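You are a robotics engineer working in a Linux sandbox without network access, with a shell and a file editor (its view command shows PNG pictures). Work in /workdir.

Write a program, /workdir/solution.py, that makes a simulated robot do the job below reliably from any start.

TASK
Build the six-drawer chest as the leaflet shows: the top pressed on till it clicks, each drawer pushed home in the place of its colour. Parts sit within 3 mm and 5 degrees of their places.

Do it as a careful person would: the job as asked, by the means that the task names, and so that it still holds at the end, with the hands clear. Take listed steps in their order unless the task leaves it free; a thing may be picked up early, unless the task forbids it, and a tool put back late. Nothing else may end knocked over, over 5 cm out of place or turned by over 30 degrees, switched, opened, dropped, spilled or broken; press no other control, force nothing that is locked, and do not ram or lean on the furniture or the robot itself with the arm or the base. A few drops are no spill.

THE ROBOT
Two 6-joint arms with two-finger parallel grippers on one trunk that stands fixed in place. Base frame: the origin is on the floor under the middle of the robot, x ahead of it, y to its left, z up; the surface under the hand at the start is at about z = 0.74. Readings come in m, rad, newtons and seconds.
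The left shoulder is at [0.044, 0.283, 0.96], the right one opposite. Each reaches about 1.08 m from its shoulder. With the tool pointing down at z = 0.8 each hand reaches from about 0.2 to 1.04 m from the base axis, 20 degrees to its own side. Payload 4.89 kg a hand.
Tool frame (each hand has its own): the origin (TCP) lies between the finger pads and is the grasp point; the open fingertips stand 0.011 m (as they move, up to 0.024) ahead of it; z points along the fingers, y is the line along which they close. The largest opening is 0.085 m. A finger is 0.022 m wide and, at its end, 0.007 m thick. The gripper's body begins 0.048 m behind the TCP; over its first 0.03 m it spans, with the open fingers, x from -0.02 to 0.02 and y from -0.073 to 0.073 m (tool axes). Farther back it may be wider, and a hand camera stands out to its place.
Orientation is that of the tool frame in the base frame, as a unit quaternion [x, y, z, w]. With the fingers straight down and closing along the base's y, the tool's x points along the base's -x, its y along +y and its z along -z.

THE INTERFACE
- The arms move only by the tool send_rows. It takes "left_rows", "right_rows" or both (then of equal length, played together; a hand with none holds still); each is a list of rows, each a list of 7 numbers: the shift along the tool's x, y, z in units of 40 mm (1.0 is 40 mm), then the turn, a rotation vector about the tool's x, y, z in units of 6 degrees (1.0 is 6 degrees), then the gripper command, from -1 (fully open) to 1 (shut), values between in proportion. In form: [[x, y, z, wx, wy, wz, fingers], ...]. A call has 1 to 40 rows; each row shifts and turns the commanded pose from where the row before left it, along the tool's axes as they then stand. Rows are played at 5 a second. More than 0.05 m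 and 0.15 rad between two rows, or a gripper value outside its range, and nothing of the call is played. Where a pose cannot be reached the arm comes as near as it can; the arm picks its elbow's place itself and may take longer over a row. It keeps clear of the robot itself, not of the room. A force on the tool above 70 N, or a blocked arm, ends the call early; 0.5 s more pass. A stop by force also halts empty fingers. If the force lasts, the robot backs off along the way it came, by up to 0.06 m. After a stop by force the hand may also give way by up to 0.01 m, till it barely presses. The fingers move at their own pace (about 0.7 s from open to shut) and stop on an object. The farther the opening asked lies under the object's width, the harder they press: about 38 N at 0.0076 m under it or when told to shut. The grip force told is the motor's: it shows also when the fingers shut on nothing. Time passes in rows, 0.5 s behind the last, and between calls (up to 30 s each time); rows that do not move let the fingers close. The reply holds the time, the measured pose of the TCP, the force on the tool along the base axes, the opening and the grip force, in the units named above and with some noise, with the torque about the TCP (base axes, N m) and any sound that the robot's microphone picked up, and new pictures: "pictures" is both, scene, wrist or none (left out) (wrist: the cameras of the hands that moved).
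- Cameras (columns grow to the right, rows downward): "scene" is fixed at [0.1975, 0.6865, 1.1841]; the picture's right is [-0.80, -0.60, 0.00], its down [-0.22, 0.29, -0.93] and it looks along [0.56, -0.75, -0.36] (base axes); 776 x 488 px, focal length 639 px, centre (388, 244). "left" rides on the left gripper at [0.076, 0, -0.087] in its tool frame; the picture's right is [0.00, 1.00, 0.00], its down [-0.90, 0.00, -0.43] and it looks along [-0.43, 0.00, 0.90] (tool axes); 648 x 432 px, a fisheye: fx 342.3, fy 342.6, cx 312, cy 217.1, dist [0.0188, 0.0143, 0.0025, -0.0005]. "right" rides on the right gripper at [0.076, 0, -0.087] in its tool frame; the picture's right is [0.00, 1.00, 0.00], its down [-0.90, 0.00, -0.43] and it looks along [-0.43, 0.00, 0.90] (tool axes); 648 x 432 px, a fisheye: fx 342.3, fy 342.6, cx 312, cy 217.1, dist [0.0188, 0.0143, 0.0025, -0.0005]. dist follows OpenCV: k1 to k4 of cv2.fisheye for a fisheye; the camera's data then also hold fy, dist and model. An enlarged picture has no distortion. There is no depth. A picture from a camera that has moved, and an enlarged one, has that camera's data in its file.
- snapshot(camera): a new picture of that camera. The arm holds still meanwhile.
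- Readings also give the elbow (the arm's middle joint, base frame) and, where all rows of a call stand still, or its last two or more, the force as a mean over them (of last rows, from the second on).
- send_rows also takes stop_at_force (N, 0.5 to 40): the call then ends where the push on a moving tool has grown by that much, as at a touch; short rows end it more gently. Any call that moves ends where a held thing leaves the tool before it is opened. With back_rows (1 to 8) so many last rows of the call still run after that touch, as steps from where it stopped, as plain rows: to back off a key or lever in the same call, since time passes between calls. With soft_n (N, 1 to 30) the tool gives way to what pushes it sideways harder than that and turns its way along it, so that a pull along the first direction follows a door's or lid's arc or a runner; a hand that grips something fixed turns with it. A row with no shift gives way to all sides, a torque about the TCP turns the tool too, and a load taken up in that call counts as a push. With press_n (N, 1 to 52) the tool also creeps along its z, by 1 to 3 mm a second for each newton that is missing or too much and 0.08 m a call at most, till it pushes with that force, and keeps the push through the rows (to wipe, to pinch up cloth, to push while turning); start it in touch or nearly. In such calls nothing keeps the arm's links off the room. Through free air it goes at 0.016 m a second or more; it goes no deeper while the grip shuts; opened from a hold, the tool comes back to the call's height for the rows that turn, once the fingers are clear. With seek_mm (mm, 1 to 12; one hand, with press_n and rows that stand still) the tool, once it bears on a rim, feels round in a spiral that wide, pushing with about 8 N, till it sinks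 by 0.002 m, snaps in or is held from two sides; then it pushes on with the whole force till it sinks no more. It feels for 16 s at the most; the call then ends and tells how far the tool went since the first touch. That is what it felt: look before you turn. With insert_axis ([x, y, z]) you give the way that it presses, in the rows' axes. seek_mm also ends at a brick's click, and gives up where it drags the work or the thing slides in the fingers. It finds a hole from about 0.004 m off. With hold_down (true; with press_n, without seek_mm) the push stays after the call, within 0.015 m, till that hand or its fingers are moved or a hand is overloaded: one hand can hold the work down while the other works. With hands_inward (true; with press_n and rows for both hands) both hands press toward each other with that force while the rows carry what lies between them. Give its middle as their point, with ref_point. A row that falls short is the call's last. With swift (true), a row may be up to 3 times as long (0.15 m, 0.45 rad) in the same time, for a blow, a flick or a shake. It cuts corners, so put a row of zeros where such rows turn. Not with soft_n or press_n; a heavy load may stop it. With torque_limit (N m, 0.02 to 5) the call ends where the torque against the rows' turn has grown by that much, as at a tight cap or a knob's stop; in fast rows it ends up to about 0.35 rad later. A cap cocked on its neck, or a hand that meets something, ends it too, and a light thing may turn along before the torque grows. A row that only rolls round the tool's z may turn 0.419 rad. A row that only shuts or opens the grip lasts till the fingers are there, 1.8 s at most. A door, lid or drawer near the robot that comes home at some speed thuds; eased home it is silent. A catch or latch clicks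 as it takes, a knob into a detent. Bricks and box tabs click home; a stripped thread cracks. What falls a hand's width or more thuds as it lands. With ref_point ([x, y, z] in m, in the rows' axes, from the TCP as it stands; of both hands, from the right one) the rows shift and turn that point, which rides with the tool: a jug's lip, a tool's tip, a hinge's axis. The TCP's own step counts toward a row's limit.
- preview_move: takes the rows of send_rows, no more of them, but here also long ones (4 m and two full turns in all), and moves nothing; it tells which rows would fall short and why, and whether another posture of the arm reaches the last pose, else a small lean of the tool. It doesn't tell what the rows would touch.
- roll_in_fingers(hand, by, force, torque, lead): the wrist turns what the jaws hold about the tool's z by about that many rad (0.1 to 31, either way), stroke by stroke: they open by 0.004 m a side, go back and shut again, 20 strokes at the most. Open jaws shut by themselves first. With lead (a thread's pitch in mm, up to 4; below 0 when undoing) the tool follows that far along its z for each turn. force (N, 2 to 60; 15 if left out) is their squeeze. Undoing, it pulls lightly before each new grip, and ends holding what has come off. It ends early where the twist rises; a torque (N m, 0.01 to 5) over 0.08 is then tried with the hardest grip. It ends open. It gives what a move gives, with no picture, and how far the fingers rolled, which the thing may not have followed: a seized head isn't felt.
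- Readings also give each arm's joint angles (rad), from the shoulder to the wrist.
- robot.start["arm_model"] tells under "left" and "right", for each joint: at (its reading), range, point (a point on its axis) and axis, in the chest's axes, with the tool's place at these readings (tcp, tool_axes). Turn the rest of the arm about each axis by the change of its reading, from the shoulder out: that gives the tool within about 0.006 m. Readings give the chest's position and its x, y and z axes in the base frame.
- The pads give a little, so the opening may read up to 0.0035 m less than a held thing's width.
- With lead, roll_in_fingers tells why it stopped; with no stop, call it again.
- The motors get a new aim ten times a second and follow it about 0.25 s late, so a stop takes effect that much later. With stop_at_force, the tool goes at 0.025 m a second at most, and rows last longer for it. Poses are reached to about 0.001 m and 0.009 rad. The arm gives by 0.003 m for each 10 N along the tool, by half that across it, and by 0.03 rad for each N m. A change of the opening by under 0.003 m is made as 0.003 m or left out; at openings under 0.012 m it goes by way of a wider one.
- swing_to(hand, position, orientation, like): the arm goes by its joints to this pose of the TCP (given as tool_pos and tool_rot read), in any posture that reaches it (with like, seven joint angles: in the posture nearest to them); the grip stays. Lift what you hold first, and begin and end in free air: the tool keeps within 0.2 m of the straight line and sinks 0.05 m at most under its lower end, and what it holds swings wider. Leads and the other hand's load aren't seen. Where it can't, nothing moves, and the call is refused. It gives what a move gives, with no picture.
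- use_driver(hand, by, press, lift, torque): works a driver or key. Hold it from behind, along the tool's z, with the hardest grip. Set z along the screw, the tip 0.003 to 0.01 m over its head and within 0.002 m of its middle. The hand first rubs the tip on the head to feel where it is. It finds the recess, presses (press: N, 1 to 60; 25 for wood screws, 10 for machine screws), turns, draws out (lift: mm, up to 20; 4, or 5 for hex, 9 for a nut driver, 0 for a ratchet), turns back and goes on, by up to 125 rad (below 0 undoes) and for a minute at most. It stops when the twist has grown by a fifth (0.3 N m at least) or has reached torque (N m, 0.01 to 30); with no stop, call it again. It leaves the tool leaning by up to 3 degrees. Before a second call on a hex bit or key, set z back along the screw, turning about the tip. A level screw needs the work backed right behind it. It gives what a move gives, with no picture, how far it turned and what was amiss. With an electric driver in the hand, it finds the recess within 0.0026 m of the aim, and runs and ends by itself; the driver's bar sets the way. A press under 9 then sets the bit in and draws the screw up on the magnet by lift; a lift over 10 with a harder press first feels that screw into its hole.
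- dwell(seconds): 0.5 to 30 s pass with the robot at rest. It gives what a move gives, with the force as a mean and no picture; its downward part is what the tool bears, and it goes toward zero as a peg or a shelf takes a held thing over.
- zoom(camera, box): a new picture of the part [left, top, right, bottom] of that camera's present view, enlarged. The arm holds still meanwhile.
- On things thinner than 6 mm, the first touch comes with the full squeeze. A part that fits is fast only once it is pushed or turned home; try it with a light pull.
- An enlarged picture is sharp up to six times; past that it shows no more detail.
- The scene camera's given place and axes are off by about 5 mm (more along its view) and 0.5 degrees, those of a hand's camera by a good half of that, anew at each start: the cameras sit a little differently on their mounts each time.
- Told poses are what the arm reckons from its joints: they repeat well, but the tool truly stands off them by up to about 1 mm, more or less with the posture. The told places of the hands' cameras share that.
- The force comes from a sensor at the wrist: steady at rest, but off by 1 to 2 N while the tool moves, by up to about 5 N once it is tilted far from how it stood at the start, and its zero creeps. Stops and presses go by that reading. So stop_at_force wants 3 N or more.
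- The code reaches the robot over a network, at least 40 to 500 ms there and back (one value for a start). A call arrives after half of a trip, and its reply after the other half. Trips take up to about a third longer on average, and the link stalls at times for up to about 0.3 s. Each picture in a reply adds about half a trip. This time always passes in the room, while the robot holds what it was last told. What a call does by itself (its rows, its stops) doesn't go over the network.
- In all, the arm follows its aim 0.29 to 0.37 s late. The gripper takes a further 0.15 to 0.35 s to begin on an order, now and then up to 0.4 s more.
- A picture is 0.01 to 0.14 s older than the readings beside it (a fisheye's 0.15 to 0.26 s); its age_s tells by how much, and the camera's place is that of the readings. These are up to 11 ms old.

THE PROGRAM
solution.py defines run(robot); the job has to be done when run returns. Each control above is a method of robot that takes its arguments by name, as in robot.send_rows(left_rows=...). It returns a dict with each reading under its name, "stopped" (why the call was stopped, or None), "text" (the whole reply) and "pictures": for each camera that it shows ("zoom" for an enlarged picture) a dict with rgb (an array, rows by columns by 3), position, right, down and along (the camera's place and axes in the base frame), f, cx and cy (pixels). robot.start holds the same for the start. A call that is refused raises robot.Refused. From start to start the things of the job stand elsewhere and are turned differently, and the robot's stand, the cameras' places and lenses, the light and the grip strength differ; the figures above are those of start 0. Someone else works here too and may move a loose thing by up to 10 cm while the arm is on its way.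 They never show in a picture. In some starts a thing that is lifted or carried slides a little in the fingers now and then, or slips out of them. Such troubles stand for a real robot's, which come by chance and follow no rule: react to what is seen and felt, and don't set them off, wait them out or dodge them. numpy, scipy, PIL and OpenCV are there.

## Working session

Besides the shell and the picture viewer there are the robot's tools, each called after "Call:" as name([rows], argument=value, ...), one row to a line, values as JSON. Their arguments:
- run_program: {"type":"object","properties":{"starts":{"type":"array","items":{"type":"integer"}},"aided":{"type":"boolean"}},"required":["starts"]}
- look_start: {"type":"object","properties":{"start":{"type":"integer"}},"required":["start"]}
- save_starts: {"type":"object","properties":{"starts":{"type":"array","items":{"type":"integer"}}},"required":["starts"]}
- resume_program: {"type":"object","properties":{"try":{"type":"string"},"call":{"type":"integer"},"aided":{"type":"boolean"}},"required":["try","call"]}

Start 0 reads:
time: 0.0
left_tool_pos: [0.5092, 0.2341, 1.1159]
left_tool_rot: [0.0, 1.0, 0.0, -0.001]
left_ft_force: [0.0, 0.0, 0.0]
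left_ft_torque: [0.0, 0.0, 0.0]
left_finger_gap: 0.0852
left_finger_force: 0.1
left_joint angles: [0.113, -0.056, 0.0, 1.693, 1.637, 1.571, 0.113]
left_elbow: [0.0358, 0.4162, 1.3842]
right_tool_pos: [0.5971, -0.2174, 1.1141]
right_tool_rot: [0.0, 1.0, 0.0, 0.0]
right_ft_force: [0.0, 0.0, 0.0]
right_ft_torque: [0.0, 0.0, 0.0]
right_finger_gap: 0.0852
right_finger_force: 0.0
right_joint angles: [0.126, 0.159, 0.0, 1.471, 1.63, 1.571, 0.126]
right_elbow: [0.1259, -0.4052, 1.3799]
chest position: [-0.0, -0.0, 0.96]
chest axes: [[1.0, -0.0002, 0.0], [0.0002, 1.0, 0.0], [0.0, 0.0, 1.0]]
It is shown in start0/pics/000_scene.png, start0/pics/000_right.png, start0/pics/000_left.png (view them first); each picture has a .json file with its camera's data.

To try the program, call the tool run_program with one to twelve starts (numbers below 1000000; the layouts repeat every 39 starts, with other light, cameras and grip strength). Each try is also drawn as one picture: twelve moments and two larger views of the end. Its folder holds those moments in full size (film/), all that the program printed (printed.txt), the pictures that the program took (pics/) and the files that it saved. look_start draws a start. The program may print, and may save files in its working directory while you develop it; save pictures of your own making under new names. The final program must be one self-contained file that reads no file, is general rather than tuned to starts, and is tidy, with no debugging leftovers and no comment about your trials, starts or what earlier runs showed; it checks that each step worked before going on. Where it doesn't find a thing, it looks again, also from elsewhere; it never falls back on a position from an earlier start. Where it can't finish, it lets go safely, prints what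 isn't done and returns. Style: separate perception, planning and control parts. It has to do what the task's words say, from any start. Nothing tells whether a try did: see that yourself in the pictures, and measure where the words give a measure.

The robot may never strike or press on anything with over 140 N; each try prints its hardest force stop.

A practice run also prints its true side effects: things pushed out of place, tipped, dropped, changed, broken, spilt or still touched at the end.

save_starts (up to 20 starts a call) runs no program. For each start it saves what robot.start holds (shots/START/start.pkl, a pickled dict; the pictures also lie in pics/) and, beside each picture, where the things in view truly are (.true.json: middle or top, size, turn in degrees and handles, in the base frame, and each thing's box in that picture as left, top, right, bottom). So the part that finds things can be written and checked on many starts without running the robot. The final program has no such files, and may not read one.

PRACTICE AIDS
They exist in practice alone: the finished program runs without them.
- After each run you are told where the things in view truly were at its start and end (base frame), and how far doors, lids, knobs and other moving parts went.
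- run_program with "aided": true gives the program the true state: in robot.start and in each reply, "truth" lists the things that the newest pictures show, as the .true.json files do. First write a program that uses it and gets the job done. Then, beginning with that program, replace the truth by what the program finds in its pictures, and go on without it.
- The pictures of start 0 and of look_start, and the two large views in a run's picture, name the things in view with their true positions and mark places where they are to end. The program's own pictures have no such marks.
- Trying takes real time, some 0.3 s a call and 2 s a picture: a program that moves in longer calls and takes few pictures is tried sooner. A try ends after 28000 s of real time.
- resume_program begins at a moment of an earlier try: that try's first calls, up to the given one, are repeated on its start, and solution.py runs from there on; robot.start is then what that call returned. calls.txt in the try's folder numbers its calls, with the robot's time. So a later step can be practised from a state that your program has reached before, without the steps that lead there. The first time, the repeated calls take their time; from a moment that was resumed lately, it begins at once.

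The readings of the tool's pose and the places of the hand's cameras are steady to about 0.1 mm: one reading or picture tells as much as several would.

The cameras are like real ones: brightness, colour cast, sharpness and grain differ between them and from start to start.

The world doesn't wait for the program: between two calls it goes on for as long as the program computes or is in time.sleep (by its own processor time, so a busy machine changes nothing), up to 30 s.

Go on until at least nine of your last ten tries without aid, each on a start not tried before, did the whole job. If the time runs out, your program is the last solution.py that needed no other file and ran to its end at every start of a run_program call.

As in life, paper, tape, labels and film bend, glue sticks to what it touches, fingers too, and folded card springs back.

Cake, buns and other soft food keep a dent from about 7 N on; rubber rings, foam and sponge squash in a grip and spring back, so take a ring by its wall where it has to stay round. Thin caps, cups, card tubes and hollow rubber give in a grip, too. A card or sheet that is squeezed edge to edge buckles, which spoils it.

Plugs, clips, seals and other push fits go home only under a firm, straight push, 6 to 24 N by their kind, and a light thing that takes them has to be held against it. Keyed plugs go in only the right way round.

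```bash
cd /workdir; ls -laR . | head -50; cat start0/pics/*.json; nproc; free -g; python3 -c "import cv2, scipy, numpy; print(cv2.__version__, scipy.__version__, numpy.__version__)"; pip list 2>/dev/null
```

```text
.:
total 16
drwxr-xr-x  4 agent agent 4096 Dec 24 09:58 .
drwxr-xr-x 22 root  root  4096 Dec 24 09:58 ..
drwxr-xr-x  2 agent agent 4096 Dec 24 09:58 pics
drwxr-xr-x  3 agent agent 4096 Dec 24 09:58 start0

./pics:
total 8
drwxr-xr-x 2 agent agent 4096 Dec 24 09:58 .
drwxr-xr-x 4 agent agent 4096 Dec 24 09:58 ..

./start0:
total 12
drwxr-xr-x 3 agent agent 4096 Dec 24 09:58 .
drwxr-xr-x 4 agent agent 4096 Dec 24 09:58 ..
drwxr-xr-x 2 agent agent 4096 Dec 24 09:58 pics

./start0/pics:
total 1352
drwxr-xr-x 2 agent agent   4096 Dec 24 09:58 .
drwxr-xr-x 3 agent agent   4096 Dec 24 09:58 ..
-rw-r--r-- 1 agent agent    269 Jan  1  1970 000_left.json
-rw-r--r-- 1 agent agent 387210 Jan  1  1970 000_left.png
-rw-r--r-- 1 agent agent    272 Jan  1  1970 000_right.json
-rw-r--r-- 1 agent agent 377241 Jan  1  1970 000_right.png
-rw-r--r-- 1 agent agent    196 Jan  1  1970 000_scene.json
-rw-r--r-- 1 agent agent 591582 Jan  1  1970 000_scene.png
{"position": [0.4332, 0.2343, 1.2027], "right": [-0.0003, 1.0, -0.0], "down": [0.9029, 0.0002, 0.4298], "along": [0.4298, 0.0001, -0.9029], "f": 342.3, "cx": 312.0, "cy": 217.1, "fy": 342.6, "dist": [0.0188, 0.0143, 0.0025, -0.0005], "model": "fisheye", "age_s": 0.193}{"position": [0.5211, -0.218, 1.2022], "right": [0.0017, 1.0, 0.0005], "down": [0.9025, -0.0018, 0.4306], "along": [0.4306, -0.0003, -0.9025], "f": 342.3, "cx": 312.0, "cy": 217.1, "fy": 342.6, "dist": [0.0188, 0.0143, 0.0025, -0.0005], "model": "fisheye", "age_s": 0.217}{"position": [0.1975, 0.6865, 1.1841], "right": [-0.8018, -0.5975, 0.0], "down": [-0.2161, 0.29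, -0.9323], "along": [0.5571, -0.7476, -0.3617], "f": 638.7, "cx": 388.0, "cy": 244.0, "age_s": 0.08}2
               total        used        free      shared  buff/cache   available
Mem:               3           0           3           0           0           3
Swap:              0           0           0
4.12.0 1.16.1 2.3.5
```

View /workdir/start0/pics/000_scene.png

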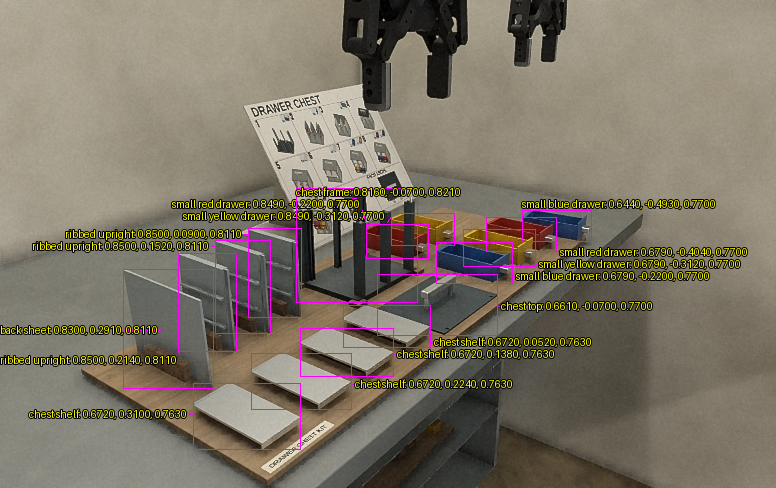

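View /workdir/start0/pics/000_right.png

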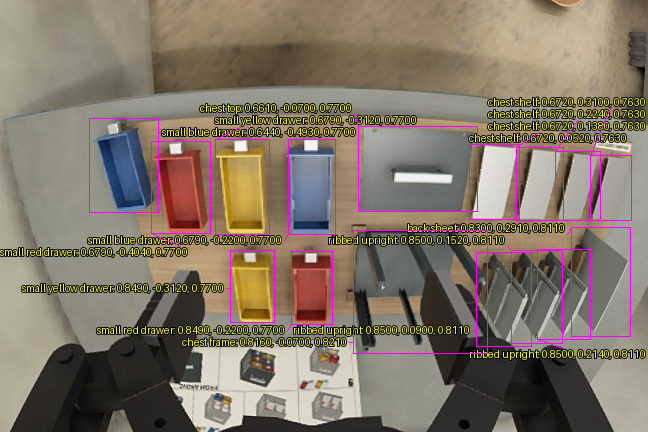

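View /workdir/start0/pics/000_left.png

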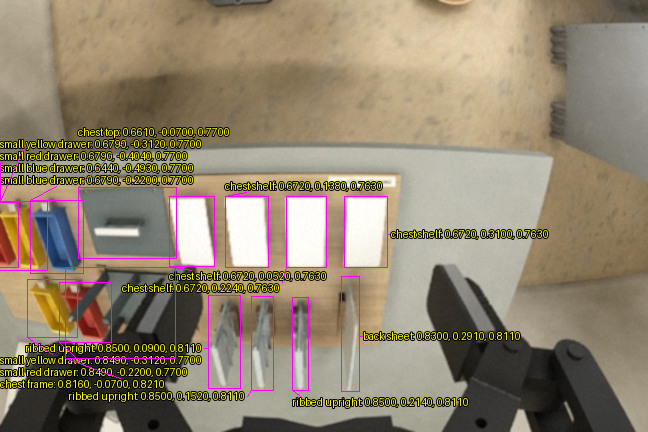

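Call:
save_starts(starts=[0,1,2,3,4,5,6,7,8,9,10,11,12,13,14,15,16,17,18,19])

```text
shots/0: start.pkl, pics/000_scene.true.json, pics/000_right.true.json, pics/000_left.true.json
shots/1: start.pkl, pics/000_scene.true.json, pics/000_right.true.json, pics/000_left.true.json
shots/2: start.pkl, pics/000_scene.true.json, pics/000_right.true.json, pics/000_left.true.json
shots/3: start.pkl, pics/000_scene.true.json, pics/000_right.true.json, pics/000_left.true.json
shots/4: start.pkl, pics/000_scene.true.json, pics/000_right.true.json, pics/000_left.true.json
shots/5: start.pkl, pics/000_scene.true.json, pics/000_right.true.json, pics/000_left.true.json
shots/6: start.pkl, pics/000_scene.true.json, pics/000_right.true.json, pics/000_left.true.json
shots/7: start.pkl, pics/000_scene.true.json, pics/000_right.true.json, pics/000_left.true.json
shots/8: start.pkl, pics/000_scene.true.json, pics/000_right.true.json, pics/000_left.true.json
shots/9: start.pkl, pics/000_scene.true.json, pics/000_right.true.json, pics/000_left.true.json
shots/10: start.pkl, pics/000_scene.true.json, pics/000_right.true.json, pics/000_left.true.json
shots/11: start.pkl, pics/000_scene.true.json, pics/000_right.true.json, pics/000_left.true.json
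shots/12: start.pkl, pics/000_scene.true.json, pics/000_right.true.json, pics/000_left.true.json
shots/13: start.pkl, pics/000_scene.true.json, pics/000_right.true.json, pics/000_left.true.json
shots/14: start.pkl, pics/000_scene.true.json, pics/000_right.true.json, pics/000_left.true.json
shots/15: start.pkl, pics/000_scene.true.json, pics/000_right.true.json, pics/000_left.true.json
shots/16: start.pkl, pics/000_scene.true.json, pics/000_right.true.json, pics/000_left.true.json
shots/17: start.pkl, pics/000_scene.true.json, pics/000_right.true.json, pics/000_left.true.json
shots/18: start.pkl, pics/000_scene.true.json, pics/000_right.true.json, pics/000_left.true.json
shots/19: start.pkl, pics/000_scene.true.json, pics/000_right.true.json, pics/000_left.true.json
```

```bash
cd /workdir; cat > solution.py <<'EOF'
import numpy as np
def run(robot):
    s = robot.start
    for k,v in s.items():
        if k!='pictures': print(k, v)
    for box in ([235,80,425,220],[235,80,335,150],[315,80,415,150],[265,130,365,200],[335,130,435,200],[280,170,430,310],[110,220,310,400],[180,290,440,460],[360,200,600,340]):
        r = robot.zoom(camera='scene', box=box)
        print(r['text'])
EOF
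```

```text
(no output)
```

Call:
run_program(starts=[0], aided=true)

```text
start 0: the program ran to its end; ended at 1 s after 9 calls; force stops 0; side effects: none; picture: runs/002_start0/film.png
truly, at the start (base frame, m): ribbed upright middle [0.85, 0.09, 0.811], turned -90.0 degrees; ribbed upright middle [0.85, 0.152, 0.811], turned -90.0 degrees; ribbed upright middle [0.85, 0.214, 0.811], turned -90.0 degrees; back sheet middle [0.83, 0.291, 0.811], turned 0.0 degrees; chest shelf middle [0.672, 0.052, 0.763], turned -90.0 degrees; chest shelf middle [0.672, 0.138, 0.763], turned -90.0 degrees; chest shelf middle [0.672, 0.224, 0.763], turned -90.0 degrees; chest shelf middle [0.672, 0.31, 0.763], turned -90.0 degrees; small yellow drawer middle [0.849, -0.312, 0.77], turned -90.0 degrees; small blue drawer middle [0.679, -0.22, 0.77], turned -90.0 degrees; small blue drawer middle [0.644, -0.493, 0.77], turned -84.0 degrees; small red drawer middle [0.849, -0.22, 0.77], turned -90.0 degrees; small red drawer middle [0.679, -0.404, 0.77], turned -90.0 degrees; small yellow drawer middle [0.679, -0.312, 0.77], turned -90.0 degrees; chest top middle [0.661, -0.07, 0.77], turned -90.0 degrees; chest frame middle [0.816, -0.07, 0.821], turned -90.0 degrees
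truly, at the end (base frame, m): ribbed upright middle [0.85, 0.09, 0.811], turned -90.0 degrees; ribbed upright middle [0.85, 0.152, 0.811], turned -90.0 degrees; ribbed upright middle [0.85, 0.214, 0.811], turned -90.0 degrees; back sheet middle [0.83, 0.291, 0.811], turned 0.0 degrees; chest shelf middle [0.672, 0.052, 0.763], turned -90.0 degrees; chest shelf middle [0.672, 0.138, 0.763], turned -90.0 degrees; chest shelf middle [0.672, 0.224, 0.763], turned -90.0 degrees; chest shelf middle [0.672, 0.31, 0.763], turned -90.0 degrees; small yellow drawer middle [0.849, -0.312, 0.77], turned -90.0 degrees; small blue drawer middle [0.679, -0.22, 0.77], turned -90.0 degrees; small blue drawer middle [0.644, -0.493, 0.77], turned -84.0 degrees; small red drawer middle [0.849, -0.22, 0.77], turned -90.0 degrees; small red drawer middle [0.679, -0.404, 0.77], turned -90.0 degrees; small yellow drawer middle [0.679, -0.312, 0.77], turned -90.0 degrees; chest top middle [0.661, -0.07, 0.77], turned -90.0 degrees; chest frame middle [0.816, -0.07, 0.821], turned -90.0 degrees
er', 'centre': [0.679, -0.404, 0.77], 'size': [0.06, 0.131, 0.036], 'yaw': -90.0, 'tilt': 0, 'foot_top_z': [0.752, 0.788]}, {'name': 'small yellow drawer', 'centre': [0.679, -0.312, 0.77], 'size': [0.06, 0.131, 0.036], 'yaw': -90.0, 'tilt': 0, 'foot_top_z': [0.752, 0.788]}, {'name': 'chest top', 'centre': [0.661, -0.07, 0.77], 'size': [0.16, 0.123, 0.036], 'yaw': -90.0, 'tilt': 0, 'foot_top_z': [0.752, 0.788]}, {'name': 'chest frame', 'centre': [0.816, -0.07, 0.821], 'size': [0.16, 0.123, 0.138], 'yaw': -90.0, 'tilt': 0, 'foot_top_z': [0.752, 0.89]}]
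arm_model {'left': {'at': [0.11275, -0.05533, 0.0, 1.69314, 1.63642, 1.57062, 0.1138], 'range': [[-2.96706, 2.96706], [-1.65806, 1.95477], [0.0, 0.0], [0.03491, 2.86234], [-1.15192, 4.76475], [-2.96706, 2.96706], [-3.05433, 3.05433]], 'point': [[0.06, 0.42, 0.0], [0.0445, 0.2829, 0.0], [0.0445, 0.2829, 0.0], [0.0359, 0.4157, 0.4244], [0.4245, 0.3717, 0.3981], [0.4102, 0.2455, 0.3981], [0.5095, 0.2342, 0.2979]], 'axis': [[0.0, 0.0, -1.0], [0.1125, 0.9937, 0.0], [0.0, 0.0, 0.0], [0.1125, 0.9937, 0.0], [-0.1125, -0.9937, 0.0], [0.9937, -0.1125, -0.0015], [0.0015, 0.0001, 1.0]], 'slides': [False, False, False, False, False, False, False], 'tcp': [0.5092, 0.2342, 0.1559], 'tool_axes': [[-1.0, -0.001, 0.0015], [-0.001, 1.0, -0.0001], [-0.0015, -0.0001, -1.0]]}, 'right': {'at': [0.12514, 0.15848, 0.0, 1.47219, 1.63049, 1.57045, 0.12584], 'range': [[-2.96706, 2.96706], [-1.65806, 1.95477], [0.0, 0.0], [0.03491, 2.86234], [-1.15192, 4.76475], [-2.96706, 2.96706], [-3.05433, 3.05433]], 'point': [[0.06, -0.42, 0.0], [0.0428, -0.2831, 0.0], [0.0428, -0.2831, 0.0], [0.1257, -0.4047, 0.4197], [0.5139, -0.3558, 0.3962], [0.498, -0.2298, 0.3962], [0.5972, -0.2173, 0.2962]], 'axis': [[0.0, 0.0, 1.0], [-0.1248, 0.9922, 0.0], [0.0, 0.0, 0.0], [-0.1248, 0.9922, 0.0], [0.1248, -0.9922, 0.0], [-0.9922, -0.1248, 0.0001], [-0.0002, 0.0003, -1.0]], 'slides': [False, False, False, False, False, False, False], 'tcp': [0.5972, -0.2173, 0.1542], 'tool_axes': [[-1.0, 0.0006, 0.0002], [0.0006, 1.0, 0.0003], [-0.0002, 0.0003, -1.0]]}}
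3.49 times; it has an f, cx and cy of its own
6.97 times; it has an f, cx and cy of its own
6.97 times; it has an f, cx and cy of its own
6.97 times; it has an f, cx and cy of its own
6.97 times; it has an f, cx and cy of its own
3.49 times; it has an f, cx and cy of its own
2.71 times; it has an f, cx and cy of its own
2.87 times; it has an f, cx and cy of its own
3.23 times; it has an f, cx and cy of its own
```

```bash
cd /workdir; ls -R runs | head -60; head -c 2500 runs/002_start0/printed.txt; cat shots/0/pics/000_right.true.json | head -c 5000
```

```text
runs:
002_start0

runs/002_start0:
calls.txt
film
film.png
pics
printed.txt
solution.py

runs/002_start0/film:
00_0s.png
01_0s.png
02_0s.png
03_0s.png
04_0s.png
05_0s.png
06_1s.png
07_1s.png
08_1s.png
09_1s.png
10_1s.png
11_1s.png

runs/002_start0/pics:
000_left.json
000_left.png
000_right.json
000_right.png
000_scene.json
000_scene.png
001_zoom.json
001_zoom.png
002_zoom.json
002_zoom.png
003_zoom.json
003_zoom.png
004_zoom.json
004_zoom.png
005_zoom.json
005_zoom.png
006_zoom.json
006_zoom.png
007_zoom.json
007_zoom.png
008_zoom.json
008_zoom.png
009_zoom.json
009_zoom.png
stopped None
text time: 0.0
left_tool_pos: [0.5092, 0.2341, 1.1159]
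left_tool_rot: [0.0, 1.0, 0.0, -0.001]
left_ft_force: [0.0, 0.0, 0.0]
left_ft_torque: [0.0, 0.0, 0.0]
left_finger_gap: 0.0852
left_finger_force: 0.1
left_joint angles: [0.113, -0.056, 0.0, 1.693, 1.637, 1.571, 0.113]
left_elbow: [0.0358, 0.4162, 1.3842]
right_tool_pos: [0.5971, -0.2174, 1.1141]
right_tool_rot: [0.0, 1.0, 0.0, 0.0]
right_ft_force: [0.0, 0.0, 0.0]
right_ft_torque: [0.0, 0.0, 0.0]
right_finger_gap: 0.0852
right_finger_force: 0.0
right_joint angles: [0.126, 0.159, 0.0, 1.471, 1.63, 1.571, 0.126]
right_elbow: [0.1259, -0.4052, 1.3799]
chest position: [-0.0, -0.0, 0.96]
chest axes: [[1.0, -0.0002, 0.0], [0.0002, 1.0, 0.0], [0.0, 0.0, 1.0]]
time 0.0
left_tool_pos [0.5092, 0.2341, 1.1159]
left_tool_rot [0.0, 1.0, 0.0, -0.001]
left_ft_force [0.0, 0.0, 0.0]
left_ft_torque [0.0, 0.0, 0.0]
left_finger_gap 0.0852
left_finger_force 0.1
left_joint angles [0.113, -0.056, 0.0, 1.693, 1.637, 1.571, 0.113]
left_elbow [0.0358, 0.4162, 1.3842]
right_tool_pos [0.5971, -0.2174, 1.1141]
right_tool_rot [0.0, 1.0, 0.0, 0.0]
right_ft_force [0.0, 0.0, 0.0]
right_ft_torque [0.0, 0.0, 0.0]
right_finger_gap 0.0852
right_finger_force 0.0
right_joint angles [0.126, 0.159, 0.0, 1.471, 1.63, 1.571, 0.126]
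right_elbow [0.1259, -0.4052, 1.3799]
chest position [-0.0, -0.0, 0.96]
chest axes [[1.0, -0.0002, 0.0], [0.0002, 1.0, 0.0], [0.0, 0.0, 1.0]]
truth [{'name': 'ribbed upright', 'centre': [0.85, 0.09, 0.811], 'size': [0.019, 0.1, 0.118], 'yaw': -90.0, 'tilt': 0, 'foot_top_z': [0.752, 0.87]}, {'name': 'ribbed upright', 'centre': [0.85, 0.152, 0.811], 'size': [0.019, 0.1, 0.118], 'yaw': -90.0, 'tilt': 0, 'foot_top_z': [0.752, 0.87]}, {'name': 'ribbed upright', 'centre': [0.85, 0.214, 0.811], 'size': [0.019, 0.1, 0.118], 'yaw': -90.0, 'tilt': 0, 'foot_top_z': [0.752, 0.87]}, {'name': 'back sheet', 'centre': [0.83, 0.291, 0.811], 'size': [0.151, 0.003, 0.118], 'yaw': 0.0, 'tilt': 1, 'foot_top_z': [0.752, 0.87]}, {'name': 'chest shelf', 'centre': [0.672, 0.052, 0.763], 'size': [0.055, 0.114, 0.008], 'yaw': -90.0, 'tilt': 0, 'foot_top_z': [0.759, 0.767]}, {'name': 'chest shelf', 'centre': [0.672, 0.138, 0.763], 'size': [0.055, 0.114, 0.008], 'yaw': -90.0, 'tilt': 0, 'foot_top_z': [0.759, 0.767]}, {'name': 'chest shelf', 'centre': [0.672, 0.224, 0.763], 'size': [0.055, 0.114, 0.008], 'yaw': -90.0, 'tilt': 0, 'foot_top_z': [0.759, 0.767]}, {'name': 'chest shelf', 'centre': [0.672, 0.31, 0.763], 'size': [0.055, 0.114{"time_s": 0.0, "things": [{"name": "ribbed upright", "centre": [0.85, 0.09, 0.811], "size": [0.019, 0.1, 0.118], "yaw": -90.0, "tilt": 0, "foot_top_z": [0.752, 0.87], "box": [476, 252, 531, 346]}, {"name": "ribbed upright", "centre": [0.85, 0.152, 0.811], "size": [0.019, 0.1, 0.118], "yaw": -90.0, "tilt": 0, "foot_top_z": [0.752, 0.87], "box": [511, 250, 562, 343]}, {"name": "ribbed upright", "centre": [0.85, 0.214, 0.811], "size": [0.019, 0.1, 0.118], "yaw": -90.0, "tilt": 0, "foot_top_z": [0.752, 0.87], "box": [537, 249, 590, 339]}, {"name": "back sheet", "centre": [0.83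, 0.291, 0.811], "size": [0.151, 0.003, 0.118], "yaw": 0.0, "tilt": 1, "foot_top_z": [0.752, 0.87], "box": [571, 227, 630, 336]}, {"name": "chest shelf", "centre": [0.672, 0.052, 0.763], "size": [0.055, 0.114, 0.008], "yaw": -90.0, "tilt": 0, "foot_top_z": [0.759, 0.767], "box": [469, 144, 519, 219]}, {"name": "chest shelf", "centre": [0.672, 0.138, 0.763], "size": [0.055, 0.114, 0.008], "yaw": -90.0, "tilt": 0, "foot_top_z": [0.759, 0.767], "box": [516, 147, 563, 220]}, {"name": "chest shelf", "centre": [0.672, 0.224, 0.763], "size": [0.055, 0.114, 0.008], "yaw": -90.0, "tilt": 0, "foot_top_z": [0.759, 0.767], "box": [555, 151, 600, 220]}, {"name": "chest shelf", "centre": [0.672, 0.31, 0.763], "size": [0.055, 0.114, 0.008], "yaw": -90.0, "tilt": 0, "foot_top_z": [0.759, 0.767], "box": [590, 155, 631, 220]}, {"name": "small yellow drawer", "centre": [0.849, -0.312, 0.77], "size": [0.06, 0.131, 0.036], "yaw": -90.0, "tilt": 0, "foot_top_z": [0.752, 0.788], "box": [230, 250, 274, 322]}, {"name": "small blue drawer", "centre": [0.679, -0.22, 0.77], "size": [0.06, 0.131, 0.036], "yaw": -90.0, "tilt": 0, "foot_top_z": [0.752, 0.788], "box": [288, 139, 335, 234]}, {"name": "small blue drawer", "centre": [0.644, -0.493, 0.77], "size": [0.06, 0.131, 0.036], "yaw": -84.0, "tilt": 0, "foot_top_z": [0.752, 0.788], "box": [89, 118, 158, 212]}, {"name": "small red drawer", "centre": [0.849, -0.22, 0.77], "size": [0.06, 0.131, 0.036], "yaw": -90.0, "tilt": 0, "foot_top_z": [0.752, 0.788], "box": [291, 251, 332, 324]}, {"name": "small red drawer", "centre": [0.679, -0.404, 0.77], "size": [0.06, 0.131, 0.036], "yaw": -90.0, "tilt": 0, "foot_top_z": [0.752, 0.788], "box": [151, 141, 210, 233]}, {"name": "small yellow drawer", "centre": [0.679, -0.312, 0.77], "size": [0.06, 0.131, 0.036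], "yaw": -90.0, "tilt": 0, "foot_top_z": [0.752, 0.788], "box": [215, 139, 269, 234]}, {"name": "chest top", "centre": [0.661, -0.07, 0.77], "size": [0.16, 0.123, 0.036], "yaw": -90.0, "tilt": 0, "foot_top_z": [0.752, 0.788], "box": [358, 126, 477, 211]}, {"name": "chest frame", "centre": [0.816, -0.07, 0.821], "size": [0.16, 0.123, 0.138], "yaw": -90.0, "tilt": 0, "foot_top_z": [0.752, 0.89], "box": [353, 230, 487, 353]}]}
```

View /workdir/runs/002_start0/pics/001_zoom.png

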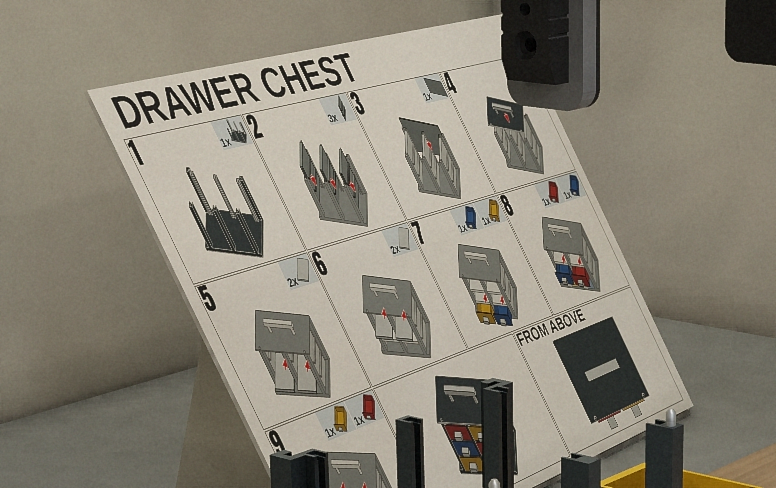

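View /workdir/runs/002_start0/pics/006_zoom.png

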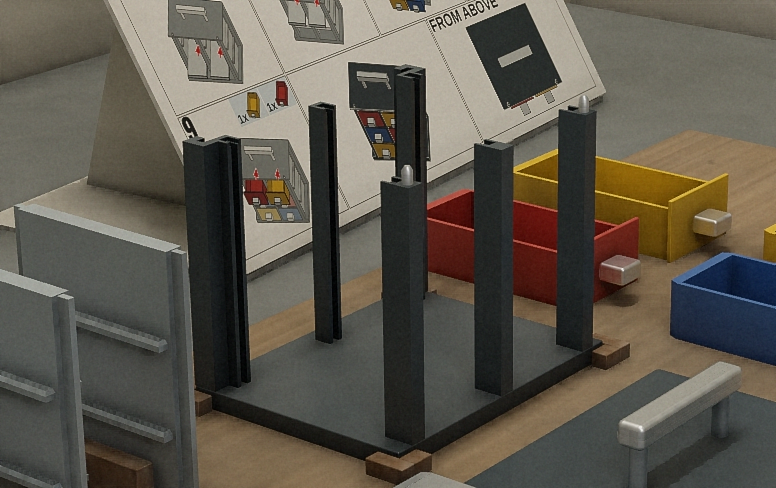

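View /workdir/runs/002_start0/pics/007_zoom.png

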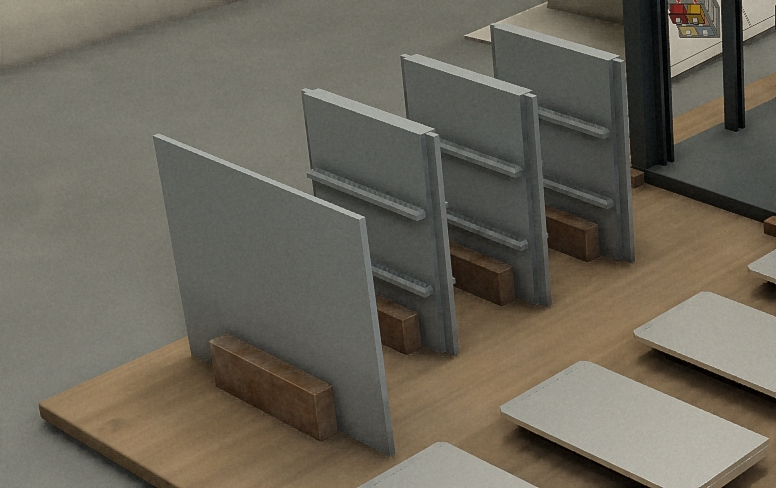

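View /workdir/runs/002_start0/pics/008_zoom.png

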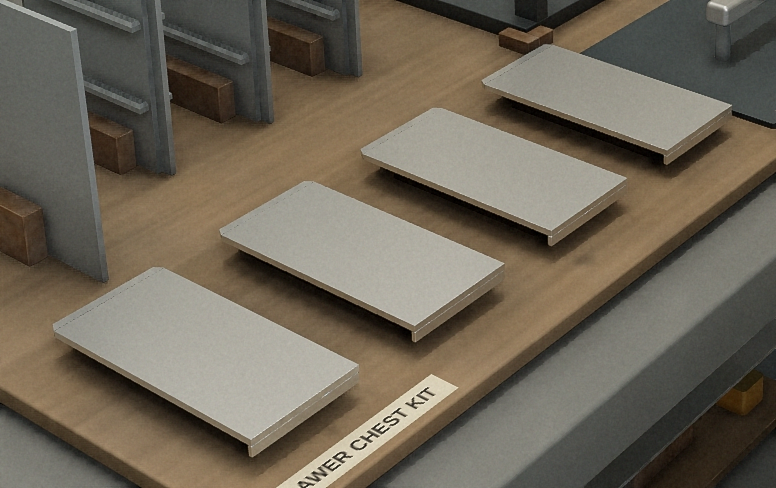

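View /workdir/runs/002_start0/pics/009_zoom.png

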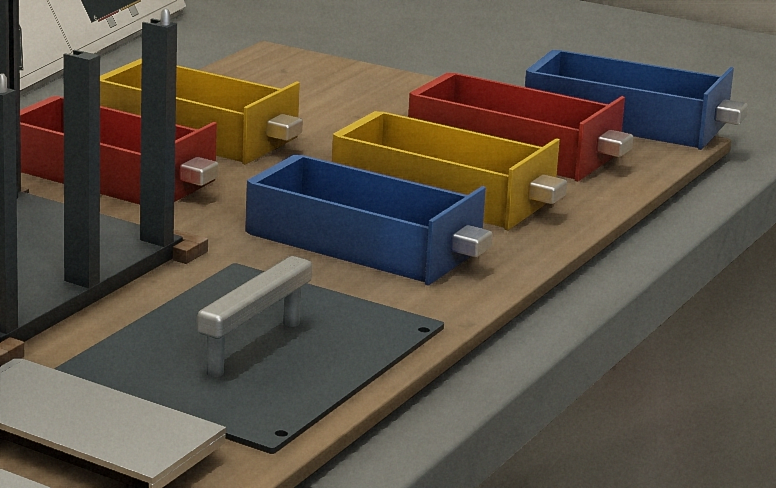

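```bash
cd /workdir; cat > /tmp/v.py <<'EOF'
import json, pickle, glob, numpy as np, cv2
for s in range(20):
    th={}
    for c in ('scene','left','right'):
        for t in json.load(open(f'shots/{s}/pics/000_{c}.true.json'))['things']:
            th[(t['name'],tuple(t['centre']))]=t
    st=pickle.load(open(f'shots/{s}/start.pkl','rb'))
    print('---',s, st['left_tool_pos'], st['right_tool_pos'], st['chest position'], st['pictures']['scene']['position'], st['pictures']['scene']['f'], st['pictures']['left']['f'])
    for k,t in sorted(th.items()):
        print('   ',t['name'],t['centre'],t['size'],t['yaw'],t['tilt'],t['foot_top_z'])
for c in ('scene','left','right'):
  for h in range(2):
    ims=[cv2.resize(cv2.imread(f'shots/{s}/pics/000_{c}.png'),(582,366)) for s in range(h*9,h*9+9)]
    cv2.imwrite(f'/tmp/m_{c}{h}.png',np.vstack([np.hstack(ims[i*3:i*3+3]) for i in range(3)]))
EOF
python3 /tmp/v.py > /tmp/v.txt; head -120 /tmp/v.txt; grep -e '---' -e frame /tmp/v.txt
```

```text
--- 0 [0.5092, 0.2341, 1.1159] [0.5971, -0.2174, 1.1141] [-0.0, -0.0, 0.96] [0.1975 0.6865 1.1841] 638.7 342.3
    back sheet [0.83, 0.291, 0.811] [0.151, 0.003, 0.118] 0.0 1 [0.752, 0.87]
    chest frame [0.816, -0.07, 0.821] [0.16, 0.123, 0.138] -90.0 0 [0.752, 0.89]
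    chest shelf [0.672, 0.052, 0.763] [0.055, 0.114, 0.008] -90.0 0 [0.759, 0.767]
    chest shelf [0.672, 0.138, 0.763] [0.055, 0.114, 0.008] -90.0 0 [0.759, 0.767]
    chest shelf [0.672, 0.224, 0.763] [0.055, 0.114, 0.008] -90.0 0 [0.759, 0.767]
    chest shelf [0.672, 0.31, 0.763] [0.055, 0.114, 0.008] -90.0 0 [0.759, 0.767]
    chest top [0.661, -0.07, 0.77] [0.16, 0.123, 0.036] -90.0 0 [0.752, 0.788]
    ribbed upright [0.85, 0.09, 0.811] [0.019, 0.1, 0.118] -90.0 0 [0.752, 0.87]
    ribbed upright [0.85, 0.152, 0.811] [0.019, 0.1, 0.118] -90.0 0 [0.752, 0.87]
    ribbed upright [0.85, 0.214, 0.811] [0.019, 0.1, 0.118] -90.0 0 [0.752, 0.87]
    small blue drawer [0.644, -0.493, 0.77] [0.06, 0.131, 0.036] -84.0 0 [0.752, 0.788]
    small blue drawer [0.679, -0.22, 0.77] [0.06, 0.131, 0.036] -90.0 0 [0.752, 0.788]
    small red drawer [0.679, -0.404, 0.77] [0.06, 0.131, 0.036] -90.0 0 [0.752, 0.788]
    small red drawer [0.849, -0.22, 0.77] [0.06, 0.131, 0.036] -90.0 0 [0.752, 0.788]
    small yellow drawer [0.679, -0.312, 0.77] [0.06, 0.131, 0.036] -90.0 0 [0.752, 0.788]
    small yellow drawer [0.849, -0.312, 0.77] [0.06, 0.131, 0.036] -90.0 0 [0.752, 0.788]
--- 1 [0.6002, 0.2405, 1.0628] [0.5667, -0.3601, 1.026] [-0.0001, 0.0001, 0.96] [0.7553 0.7886 1.1774] 605.5 342.3
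    back sheet [0.88, 0.241, 0.811] [0.151, 0.003, 0.118] 0.0 1 [0.752, 0.87]
    chest kit board [0.805, -0.12, 0.758] [0.86, 0.34, 0.037] -90.0 0 [0.74, 0.777]
    chest shelf [0.722, 0.002, 0.763] [0.055, 0.114, 0.008] -90.0 0 [0.759, 0.767]
    chest shelf [0.722, 0.088, 0.763] [0.055, 0.114, 0.008] -90.0 0 [0.759, 0.767]
    chest shelf [0.722, 0.174, 0.763] [0.055, 0.114, 0.008] -90.0 0 [0.759, 0.767]
    chest shelf [0.722, 0.26, 0.763] [0.055, 0.114, 0.008] -90.0 0 [0.759, 0.767]
    chest top [0.676, -0.14, 0.77] [0.16, 0.123, 0.036] 100.0 0 [0.752, 0.788]
    ribbed upright [0.9, 0.04, 0.811] [0.019, 0.1, 0.118] -90.0 0 [0.752, 0.87]
    ribbed upright [0.9, 0.102, 0.811] [0.019, 0.1, 0.118] -90.0 0 [0.752, 0.87]
    ribbed upright [0.9, 0.164, 0.811] [0.019, 0.1, 0.118] -90.0 0 [0.752, 0.87]
    small blue drawer [0.687, -0.287, 0.77] [0.06, 0.131, 0.036] 90.0 0 [0.752, 0.788]
    small blue drawer [0.894, -0.494, 0.77] [0.06, 0.131, 0.036] -96.0 0 [0.752, 0.788]
    small red drawer [0.684, -0.489, 0.77] [0.06, 0.131, 0.036] 53.0 0 [0.752, 0.788]
    small red drawer [0.899, -0.27, 0.77] [0.06, 0.131, 0.036] -90.0 0 [0.752, 0.788]
    small yellow drawer [0.729, -0.362, 0.77] [0.06, 0.131, 0.036] -90.0 0 [0.752, 0.788]
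    small yellow drawer [0.899, -0.362, 0.77] [0.06, 0.131, 0.036] -90.0 0 [0.752, 0.788]
--- 2 [0.5118, 0.228, 1.0788] [0.5755, -0.2765, 1.091] [-0.0001, -0.0001, 0.9601] [0.4057 0.7848 1.2722] 566.4 342.3
    back sheet [0.88, 0.341, 0.811] [0.151, 0.003, 0.118] 0.0 1 [0.752, 0.87]
    chest shelf [0.722, 0.102, 0.763] [0.055, 0.114, 0.008] -90.0 0 [0.759, 0.767]
    chest shelf [0.722, 0.188, 0.763] [0.055, 0.114, 0.008] -90.0 0 [0.759, 0.767]
    chest shelf [0.722, 0.274, 0.763] [0.055, 0.114, 0.008] -90.0 0 [0.759, 0.767]
    chest shelf [0.722, 0.36, 0.763] [0.055, 0.114, 0.008] -90.0 0 [0.759, 0.767]
    chest top [0.711, -0.02, 0.77] [0.16, 0.123, 0.036] -90.0 0 [0.752, 0.788]
    ribbed upright [0.9, 0.14, 0.811] [0.019, 0.1, 0.118] -90.0 0 [0.752, 0.87]
    ribbed upright [0.9, 0.202, 0.811] [0.019, 0.1, 0.118] -90.0 0 [0.752, 0.87]
    ribbed upright [0.9, 0.264, 0.811] [0.019, 0.1, 0.118] -90.0 0 [0.752, 0.87]
    small blue drawer [0.729, -0.17, 0.77] [0.06, 0.131, 0.036] -90.0 0 [0.752, 0.788]
    small blue drawer [0.908, -0.417, 0.77] [0.06, 0.131, 0.036] -81.0 0 [0.752, 0.788]
    small red drawer [0.687, -0.414, 0.77] [0.06, 0.131, 0.036] -76.0 0 [0.752, 0.788]
    small red drawer [0.899, -0.17, 0.77] [0.06, 0.131, 0.036] -90.0 0 [0.752, 0.788]
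    small yellow drawer [0.729, -0.262, 0.77] [0.06, 0.131, 0.036] -90.0 0 [0.752, 0.788]
    small yellow drawer [0.899, -0.262, 0.77] [0.06, 0.131, 0.036] -90.0 0 [0.752, 0.788]
--- 3 [0.5155, 0.2199, 1.0452] [0.5293, -0.185, 1.0088] [0.0001, 0.0, 0.96] [-0.0677  0.9017  1.273 ] 670.4 342.3
    back sheet [0.88, 0.341, 0.811] [0.151, 0.003, 0.118] 0.0 1 [0.752, 0.87]
    chest kit board [0.805, -0.02, 0.758] [0.86, 0.34, 0.037] -90.0 0 [0.74, 0.777]
    chest shelf [0.722, 0.102, 0.763] [0.055, 0.114, 0.008] -90.0 0 [0.759, 0.767]
    chest shelf [0.722, 0.188, 0.763] [0.055, 0.114, 0.008] -90.0 0 [0.759, 0.767]
    chest shelf [0.722, 0.274, 0.763] [0.055, 0.114, 0.008] -90.0 0 [0.759, 0.767]
    chest shelf [0.722, 0.36, 0.763] [0.055, 0.114, 0.008] -90.0 0 [0.759, 0.767]
    chest top [0.711, -0.02, 0.77] [0.16, 0.123, 0.036] -90.0 0 [0.752, 0.788]
    ribbed upright [0.9, 0.14, 0.811] [0.019, 0.1, 0.118] -90.0 0 [0.752, 0.87]
    ribbed upright [0.9, 0.202, 0.811] [0.019, 0.1, 0.118] -90.0 0 [0.752, 0.87]
    ribbed upright [0.9, 0.264, 0.811] [0.019, 0.1, 0.118] -90.0 0 [0.752, 0.87]
    small blue drawer [0.729, -0.17, 0.77] [0.06, 0.131, 0.036] -90.0 0 [0.752, 0.788]
    small blue drawer [0.921, -0.379, 0.77] [0.06, 0.131, 0.036] -147.0 0 [0.752, 0.788]
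    small red drawer [0.699, -0.376, 0.77] [0.06, 0.131, 0.036] 174.0 0 [0.752, 0.788]
    small red drawer [0.899, -0.17, 0.77] [0.06, 0.131, 0.036] -90.0 0 [0.752, 0.788]
    small yellow drawer [0.697, -0.257, 0.77] [0.06, 0.131, 0.036] -90.0 0 [0.752, 0.788]
    small yellow drawer [0.899, -0.262, 0.77] [0.06, 0.131, 0.036] -90.0 0 [0.752, 0.788]
--- 4 [0.6828, 0.2918, 1.0473] [0.5053, -0.2425, 1.0729] [0.0001, 0.0001, 0.9599] [0.3312 0.8223 1.0919] 670.4 342.3
    back sheet [0.88, 0.341, 0.811] [0.151, 0.003, 0.118] 0.0 1 [0.752, 0.87]
    chest kit board [0.805, -0.02, 0.758] [0.86, 0.34, 0.037] -90.0 0 [0.74, 0.777]
    chest shelf [0.722, 0.102, 0.763] [0.055, 0.114, 0.008] -90.0 0 [0.759, 0.767]
    chest shelf [0.722, 0.188, 0.763] [0.055, 0.114, 0.008] -90.0 0 [0.759, 0.767]
    chest shelf [0.722, 0.274, 0.763] [0.055, 0.114, 0.008] -90.0 0 [0.759, 0.767]
    chest shelf [0.722, 0.36, 0.763] [0.055, 0.114, 0.008] -90.0 0 [0.759, 0.767]
    chest top [0.711, -0.02, 0.77] [0.16, 0.123, 0.036] -90.0 0 [0.752, 0.788]
    ribbed upright [0.9, 0.14, 0.811] [0.019, 0.1, 0.118] -90.0 0 [0.752, 0.87]
    ribbed upright [0.9, 0.202, 0.811] [0.019, 0.1, 0.118] -90.0 0 [0.752, 0.87]
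    ribbed upright [0.9, 0.264, 0.811] [0.019, 0.1, 0.118] -90.0 0 [0.752, 0.87]
    small blue drawer [0.729, -0.17, 0.77] [0.06, 0.131, 0.036] -90.0 0 [0.752, 0.788]
    small blue drawer [0.899, -0.354, 0.77] [0.06, 0.131, 0.036] -90.0 0 [0.752, 0.788]
    small red drawer [0.767, -0.387, 0.77] [0.06, 0.131, 0.036] 2.0 0 [0.752, 0.788]
    small red drawer [0.899, -0.17, 0.77] [0.06, 0.131, 0.036] -90.0 0 [0.752, 0.788]
    small yellow drawer [0.664, -0.285, 0.77] [0.06, 0.131, 0.036] -161.0 0 [0.752, 0.788]
    small yellow drawer [0.899, -0.262, 0.77] [0.06, 0.131, 0.036] -90.0 0 [0.752, 0.788]
--- 5 [0.6365, 0.2737, 1.0157] [0.5341, -0.1689, 1.116] [0.0001, -0.0, 0.9602] [0.0879 0.638  1.1284] 670.4 342.3
    back sheet [0.88, 0.341, 0.811] [0.151, 0.003, 0.118] 0.0 1 [0.752, 0.87]
    chest kit board [0.805, -0.02, 0.758] [0.86, 0.34, 0.037] -90.0 0 [0.74, 0.777]
    chest shelf [0.722, 0.102, 0.763] [0.055, 0.114, 0.008] -90.0 0 [0.759, 0.767]
    chest shelf [0.722, 0.188, 0.763] [0.055, 0.114, 0.008] -90.0 0 [0.759, 0.767]
    chest shelf [0.722, 0.274, 0.763] [0.055, 0.114, 0.008] -90.0 0 [0.759, 0.767]
    chest shelf [0.722, 0.36, 0.763] [0.055, 0.114, 0.008] -90.0 0 [0.759, 0.767]
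    chest top [0.711, -0.02, 0.77] [0.16, 0.123, 0.036] -90.0 0 [0.752, 0.788]
    ribbed upright [0.9, 0.14, 0.811] [0.019, 0.1, 0.118] -90.0 0 [0.752, 0.87]
    ribbed upright [0.9, 0.202, 0.811] [0.019, 0.1, 0.118] -90.0 0 [0.752, 0.87]
    ribbed upright [0.9, 0.264, 0.811] [0.019, 0.1, 0.118] -90.0 0 [0.752, 0.87]
    small blue drawer [0.729, -0.17, 0.77] [0.06, 0.131, 0.036] -90.0 0 [0.752, 0.788]
    small blue drawer [0.947, -0.408, 0.77] [0.06, 0.131, 0.036] -8.0 0 [0.752, 0.788]
    small red drawer [0.719, -0.407, 0.77] [0.06, 0.131, 0.036] -23.0 0 [0.752, 0.788]
    small red drawer [0.875, -0.174, 0.77] [0.06, 0.131, 0.036] 86.0 0 [0.752, 0.788]
    small yellow drawer [0.693, -0.27, 0.77] [0.06, 0.131, 0.036] 85.0 0 [0.752, 0.788]
    small yellow drawer [0.899, -0.262, 0.77] [0.06, 0.131, 0.036] -90.0 0 [0.752, 0.788]
--- 6 [0.6004, 0.3421, 1.0675] [0.5334, -0.1723, 1.1177] [-0.0001, -0.0001, 0.9599] [0.2533 0.7364 1.3067] 584.9 342.3
    back sheet [0.83, 0.341, 0.811] [0.151, 0.003, 0.118] 0.0 1 [0.752, 0.87]
    chest shelf [0.672, 0.102, 0.763] [0.055, 0.114, 0.008] -90.0 0 [0.759, 0.767]
    chest shelf [0.672, 0.188, 0.763] [0.055, 0.114, 0.008] -90.0 0 [0.759, 0.767]
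    chest shelf [0.672, 0.274, 0.763] [0.055, 0.114, 0.008] -90.0 0 [0.759, 0.767]
    chest shelf [0.672, 0.36, 0.763] [0.055, 0.114, 0.008] -90.0 0 [0.759, 0.767]
    chest top [0.661, -0.02, 0.77] [0.16, 0.123, 0.036] -90.0 0 [0.752, 0.788]
    ribbed upright [0.85, 0.14, 0.811] [0.019, 0.1, 0.118] -90.0 0 [0.752, 0.87]
    ribbed upright [0.85, 0.202, 0.811] [0.019, 0.1, 0.118] -90.0 0 [0.752, 0.87]
    ribbed upright [0.85, 0.264, 0.811] [0.019, 0.1, 0.118] -90.0 0 [0.752, 0.87]
    small blue drawer [0.679, -0.17, 0.77] [0.06, 0.131, 0.036] -90.0 0 [0.752, 0.788]
    small blue drawer [0.8, -0.43, 0.77] [0.06, 0.131, 0.036] 46.0 0 [0.752, 0.788]
    small red drawer [0.645, -0.386, 0.77] [0.06, 0.131, 0.036] -28.0 0 [0.752, 0.788]
    small red drawer [0.849, -0.17, 0.77] [0.06, 0.131, 0.036] -90.0 0 [0.752, 0.788]
    small yellow drawer [0.679, -0.262, 0.77] [0.06, 0.131, 0.036] -90.0 0 [0.752, 0.788]
    small yellow drawer [0.828, -0.256, 0.77] [0.06, 0.131, 0.036] -88.0 0 [0.752, 0.788]
--- 7 [0.521, 0.2069, 1.0633] [0.5739, -0.3242, 1.0643] [-0.0, -0.0001, 0.9601] [0.1998 0.682  1.1027] 670.4 342.3
    back sheet [0.88, 0.291, 0.811] [0.151, 0.003, 0.118] 0.0 1 [0.752, 0.87]
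    chest shelf [0.722, 0.052, 0.763] [0.055, 0.114, 0.008] -90.0 0 [0.759, 0.767]
--- 0 [0.5092, 0.2341, 1.1159] [0.5971, -0.2174, 1.1141] [-0.0, -0.0, 0.96] [0.1975 0.6865 1.1841] 638.7 342.3
    chest frame [0.816, -0.07, 0.821] [0.16, 0.123, 0.138] -90.0 0 [0.752, 0.89]
--- 1 [0.6002, 0.2405, 1.0628] [0.5667, -0.3601, 1.026] [-0.0001, 0.0001, 0.96] [0.7553 0.7886 1.1774] 605.5 342.3
--- 2 [0.5118, 0.228, 1.0788] [0.5755, -0.2765, 1.091] [-0.0001, -0.0001, 0.9601] [0.4057 0.7848 1.2722] 566.4 342.3
--- 3 [0.5155, 0.2199, 1.0452] [0.5293, -0.185, 1.0088] [0.0001, 0.0, 0.96] [-0.0677  0.9017  1.273 ] 670.4 342.3
--- 4 [0.6828, 0.2918, 1.0473] [0.5053, -0.2425, 1.0729] [0.0001, 0.0001, 0.9599] [0.3312 0.8223 1.0919] 670.4 342.3
--- 5 [0.6365, 0.2737, 1.0157] [0.5341, -0.1689, 1.116] [0.0001, -0.0, 0.9602] [0.0879 0.638  1.1284] 670.4 342.3
--- 6 [0.6004, 0.3421, 1.0675] [0.5334, -0.1723, 1.1177] [-0.0001, -0.0001, 0.9599] [0.2533 0.7364 1.3067] 584.9 342.3
--- 7 [0.521, 0.2069, 1.0633] [0.5739, -0.3242, 1.0643] [-0.0, -0.0001, 0.9601] [0.1998 0.682  1.1027] 670.4 342.3
--- 8 [0.5149, 0.2226, 1.0684] [0.5498, -0.2428, 1.0507] [-0.0, 0.0, 0.96] [-0.0649  0.9302  1.3628] 670.4 342.3
--- 9 [0.6147, 0.3491, 1.1069] [0.5892, -0.2983, 1.0428] [-0.0001, -0.0001, 0.9601] [0.1245 0.5994 1.2438] 631.3 342.3
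--- 10 [0.5571, 0.2707, 1.0497] [0.5496, -0.2731, 1.051] [0.0, -0.0, 0.96] [0.4063 0.7623 1.1245] 603.0 342.3
--- 11 [0.5222, 0.2039, 1.1176] [0.7115, -0.3765, 1.0267] [-0.0, 0.0, 0.9601] [0.5168 1.0255 1.4615] 670.4 342.3
    chest frame [0.816, -0.12, 0.821] [0.16, 0.123, 0.138] -90.0 0 [0.752, 0.89]
--- 12 [0.6642, 0.2839, 1.0661] [0.5442, -0.2913, 1.0239] [0.0, -0.0001, 0.9599] [0.3402 0.6274 1.2861] 559.5 342.3
--- 13 [0.5476, 0.3009, 1.0236] [0.6056, -0.2351, 1.0772] [0.0001, 0.0001, 0.96] [0.5708 0.8681 1.1228] 590.5 342.3
    chest frame [0.816, -0.02, 0.821] [0.16, 0.123, 0.138] -90.0 0 [0.752, 0.89]
--- 14 [0.6208, 0.2632, 1.0268] [0.58, -0.2939, 1.0489] [-0.0001, -0.0001, 0.9599] [0.0086 0.5483 1.1373] 670.4 342.3
--- 15 [0.5976, 0.2458, 1.0945] [0.5924, -0.2633, 1.0184] [-0.0, 0.0001, 0.96] [0.3654 0.7862 1.2514] 584.4 342.3
--- 16 [0.5533, 0.0909, 1.0269] [0.5995, -0.3123, 1.0673] [0.0, 0.0, 0.9599] [0.4434 0.6731 1.1969] 564.9 342.3
    chest frame [0.816, -0.17, 0.821] [0.16, 0.123, 0.138] -90.0 0 [0.752, 0.89]
--- 17 [0.5208, 0.207, 1.1176] [0.5455, -0.3266, 1.0736] [0.0, -0.0001, 0.9599] [0.5151 0.691  1.2864] 525.7 342.3
--- 18 [0.5315, 0.1777, 1.061] [0.5941, -0.3003, 1.0128] [-0.0001, -0.0001, 0.96] [0.2166 0.673  1.1083] 670.4 342.3
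--- 19 [0.3966, 0.593, 1.0454] [0.5818, -0.2408, 1.018] [0.0001, -0.0001, 0.9601] [-0.0756  0.7578  1.1867] 670.4 342.3
```

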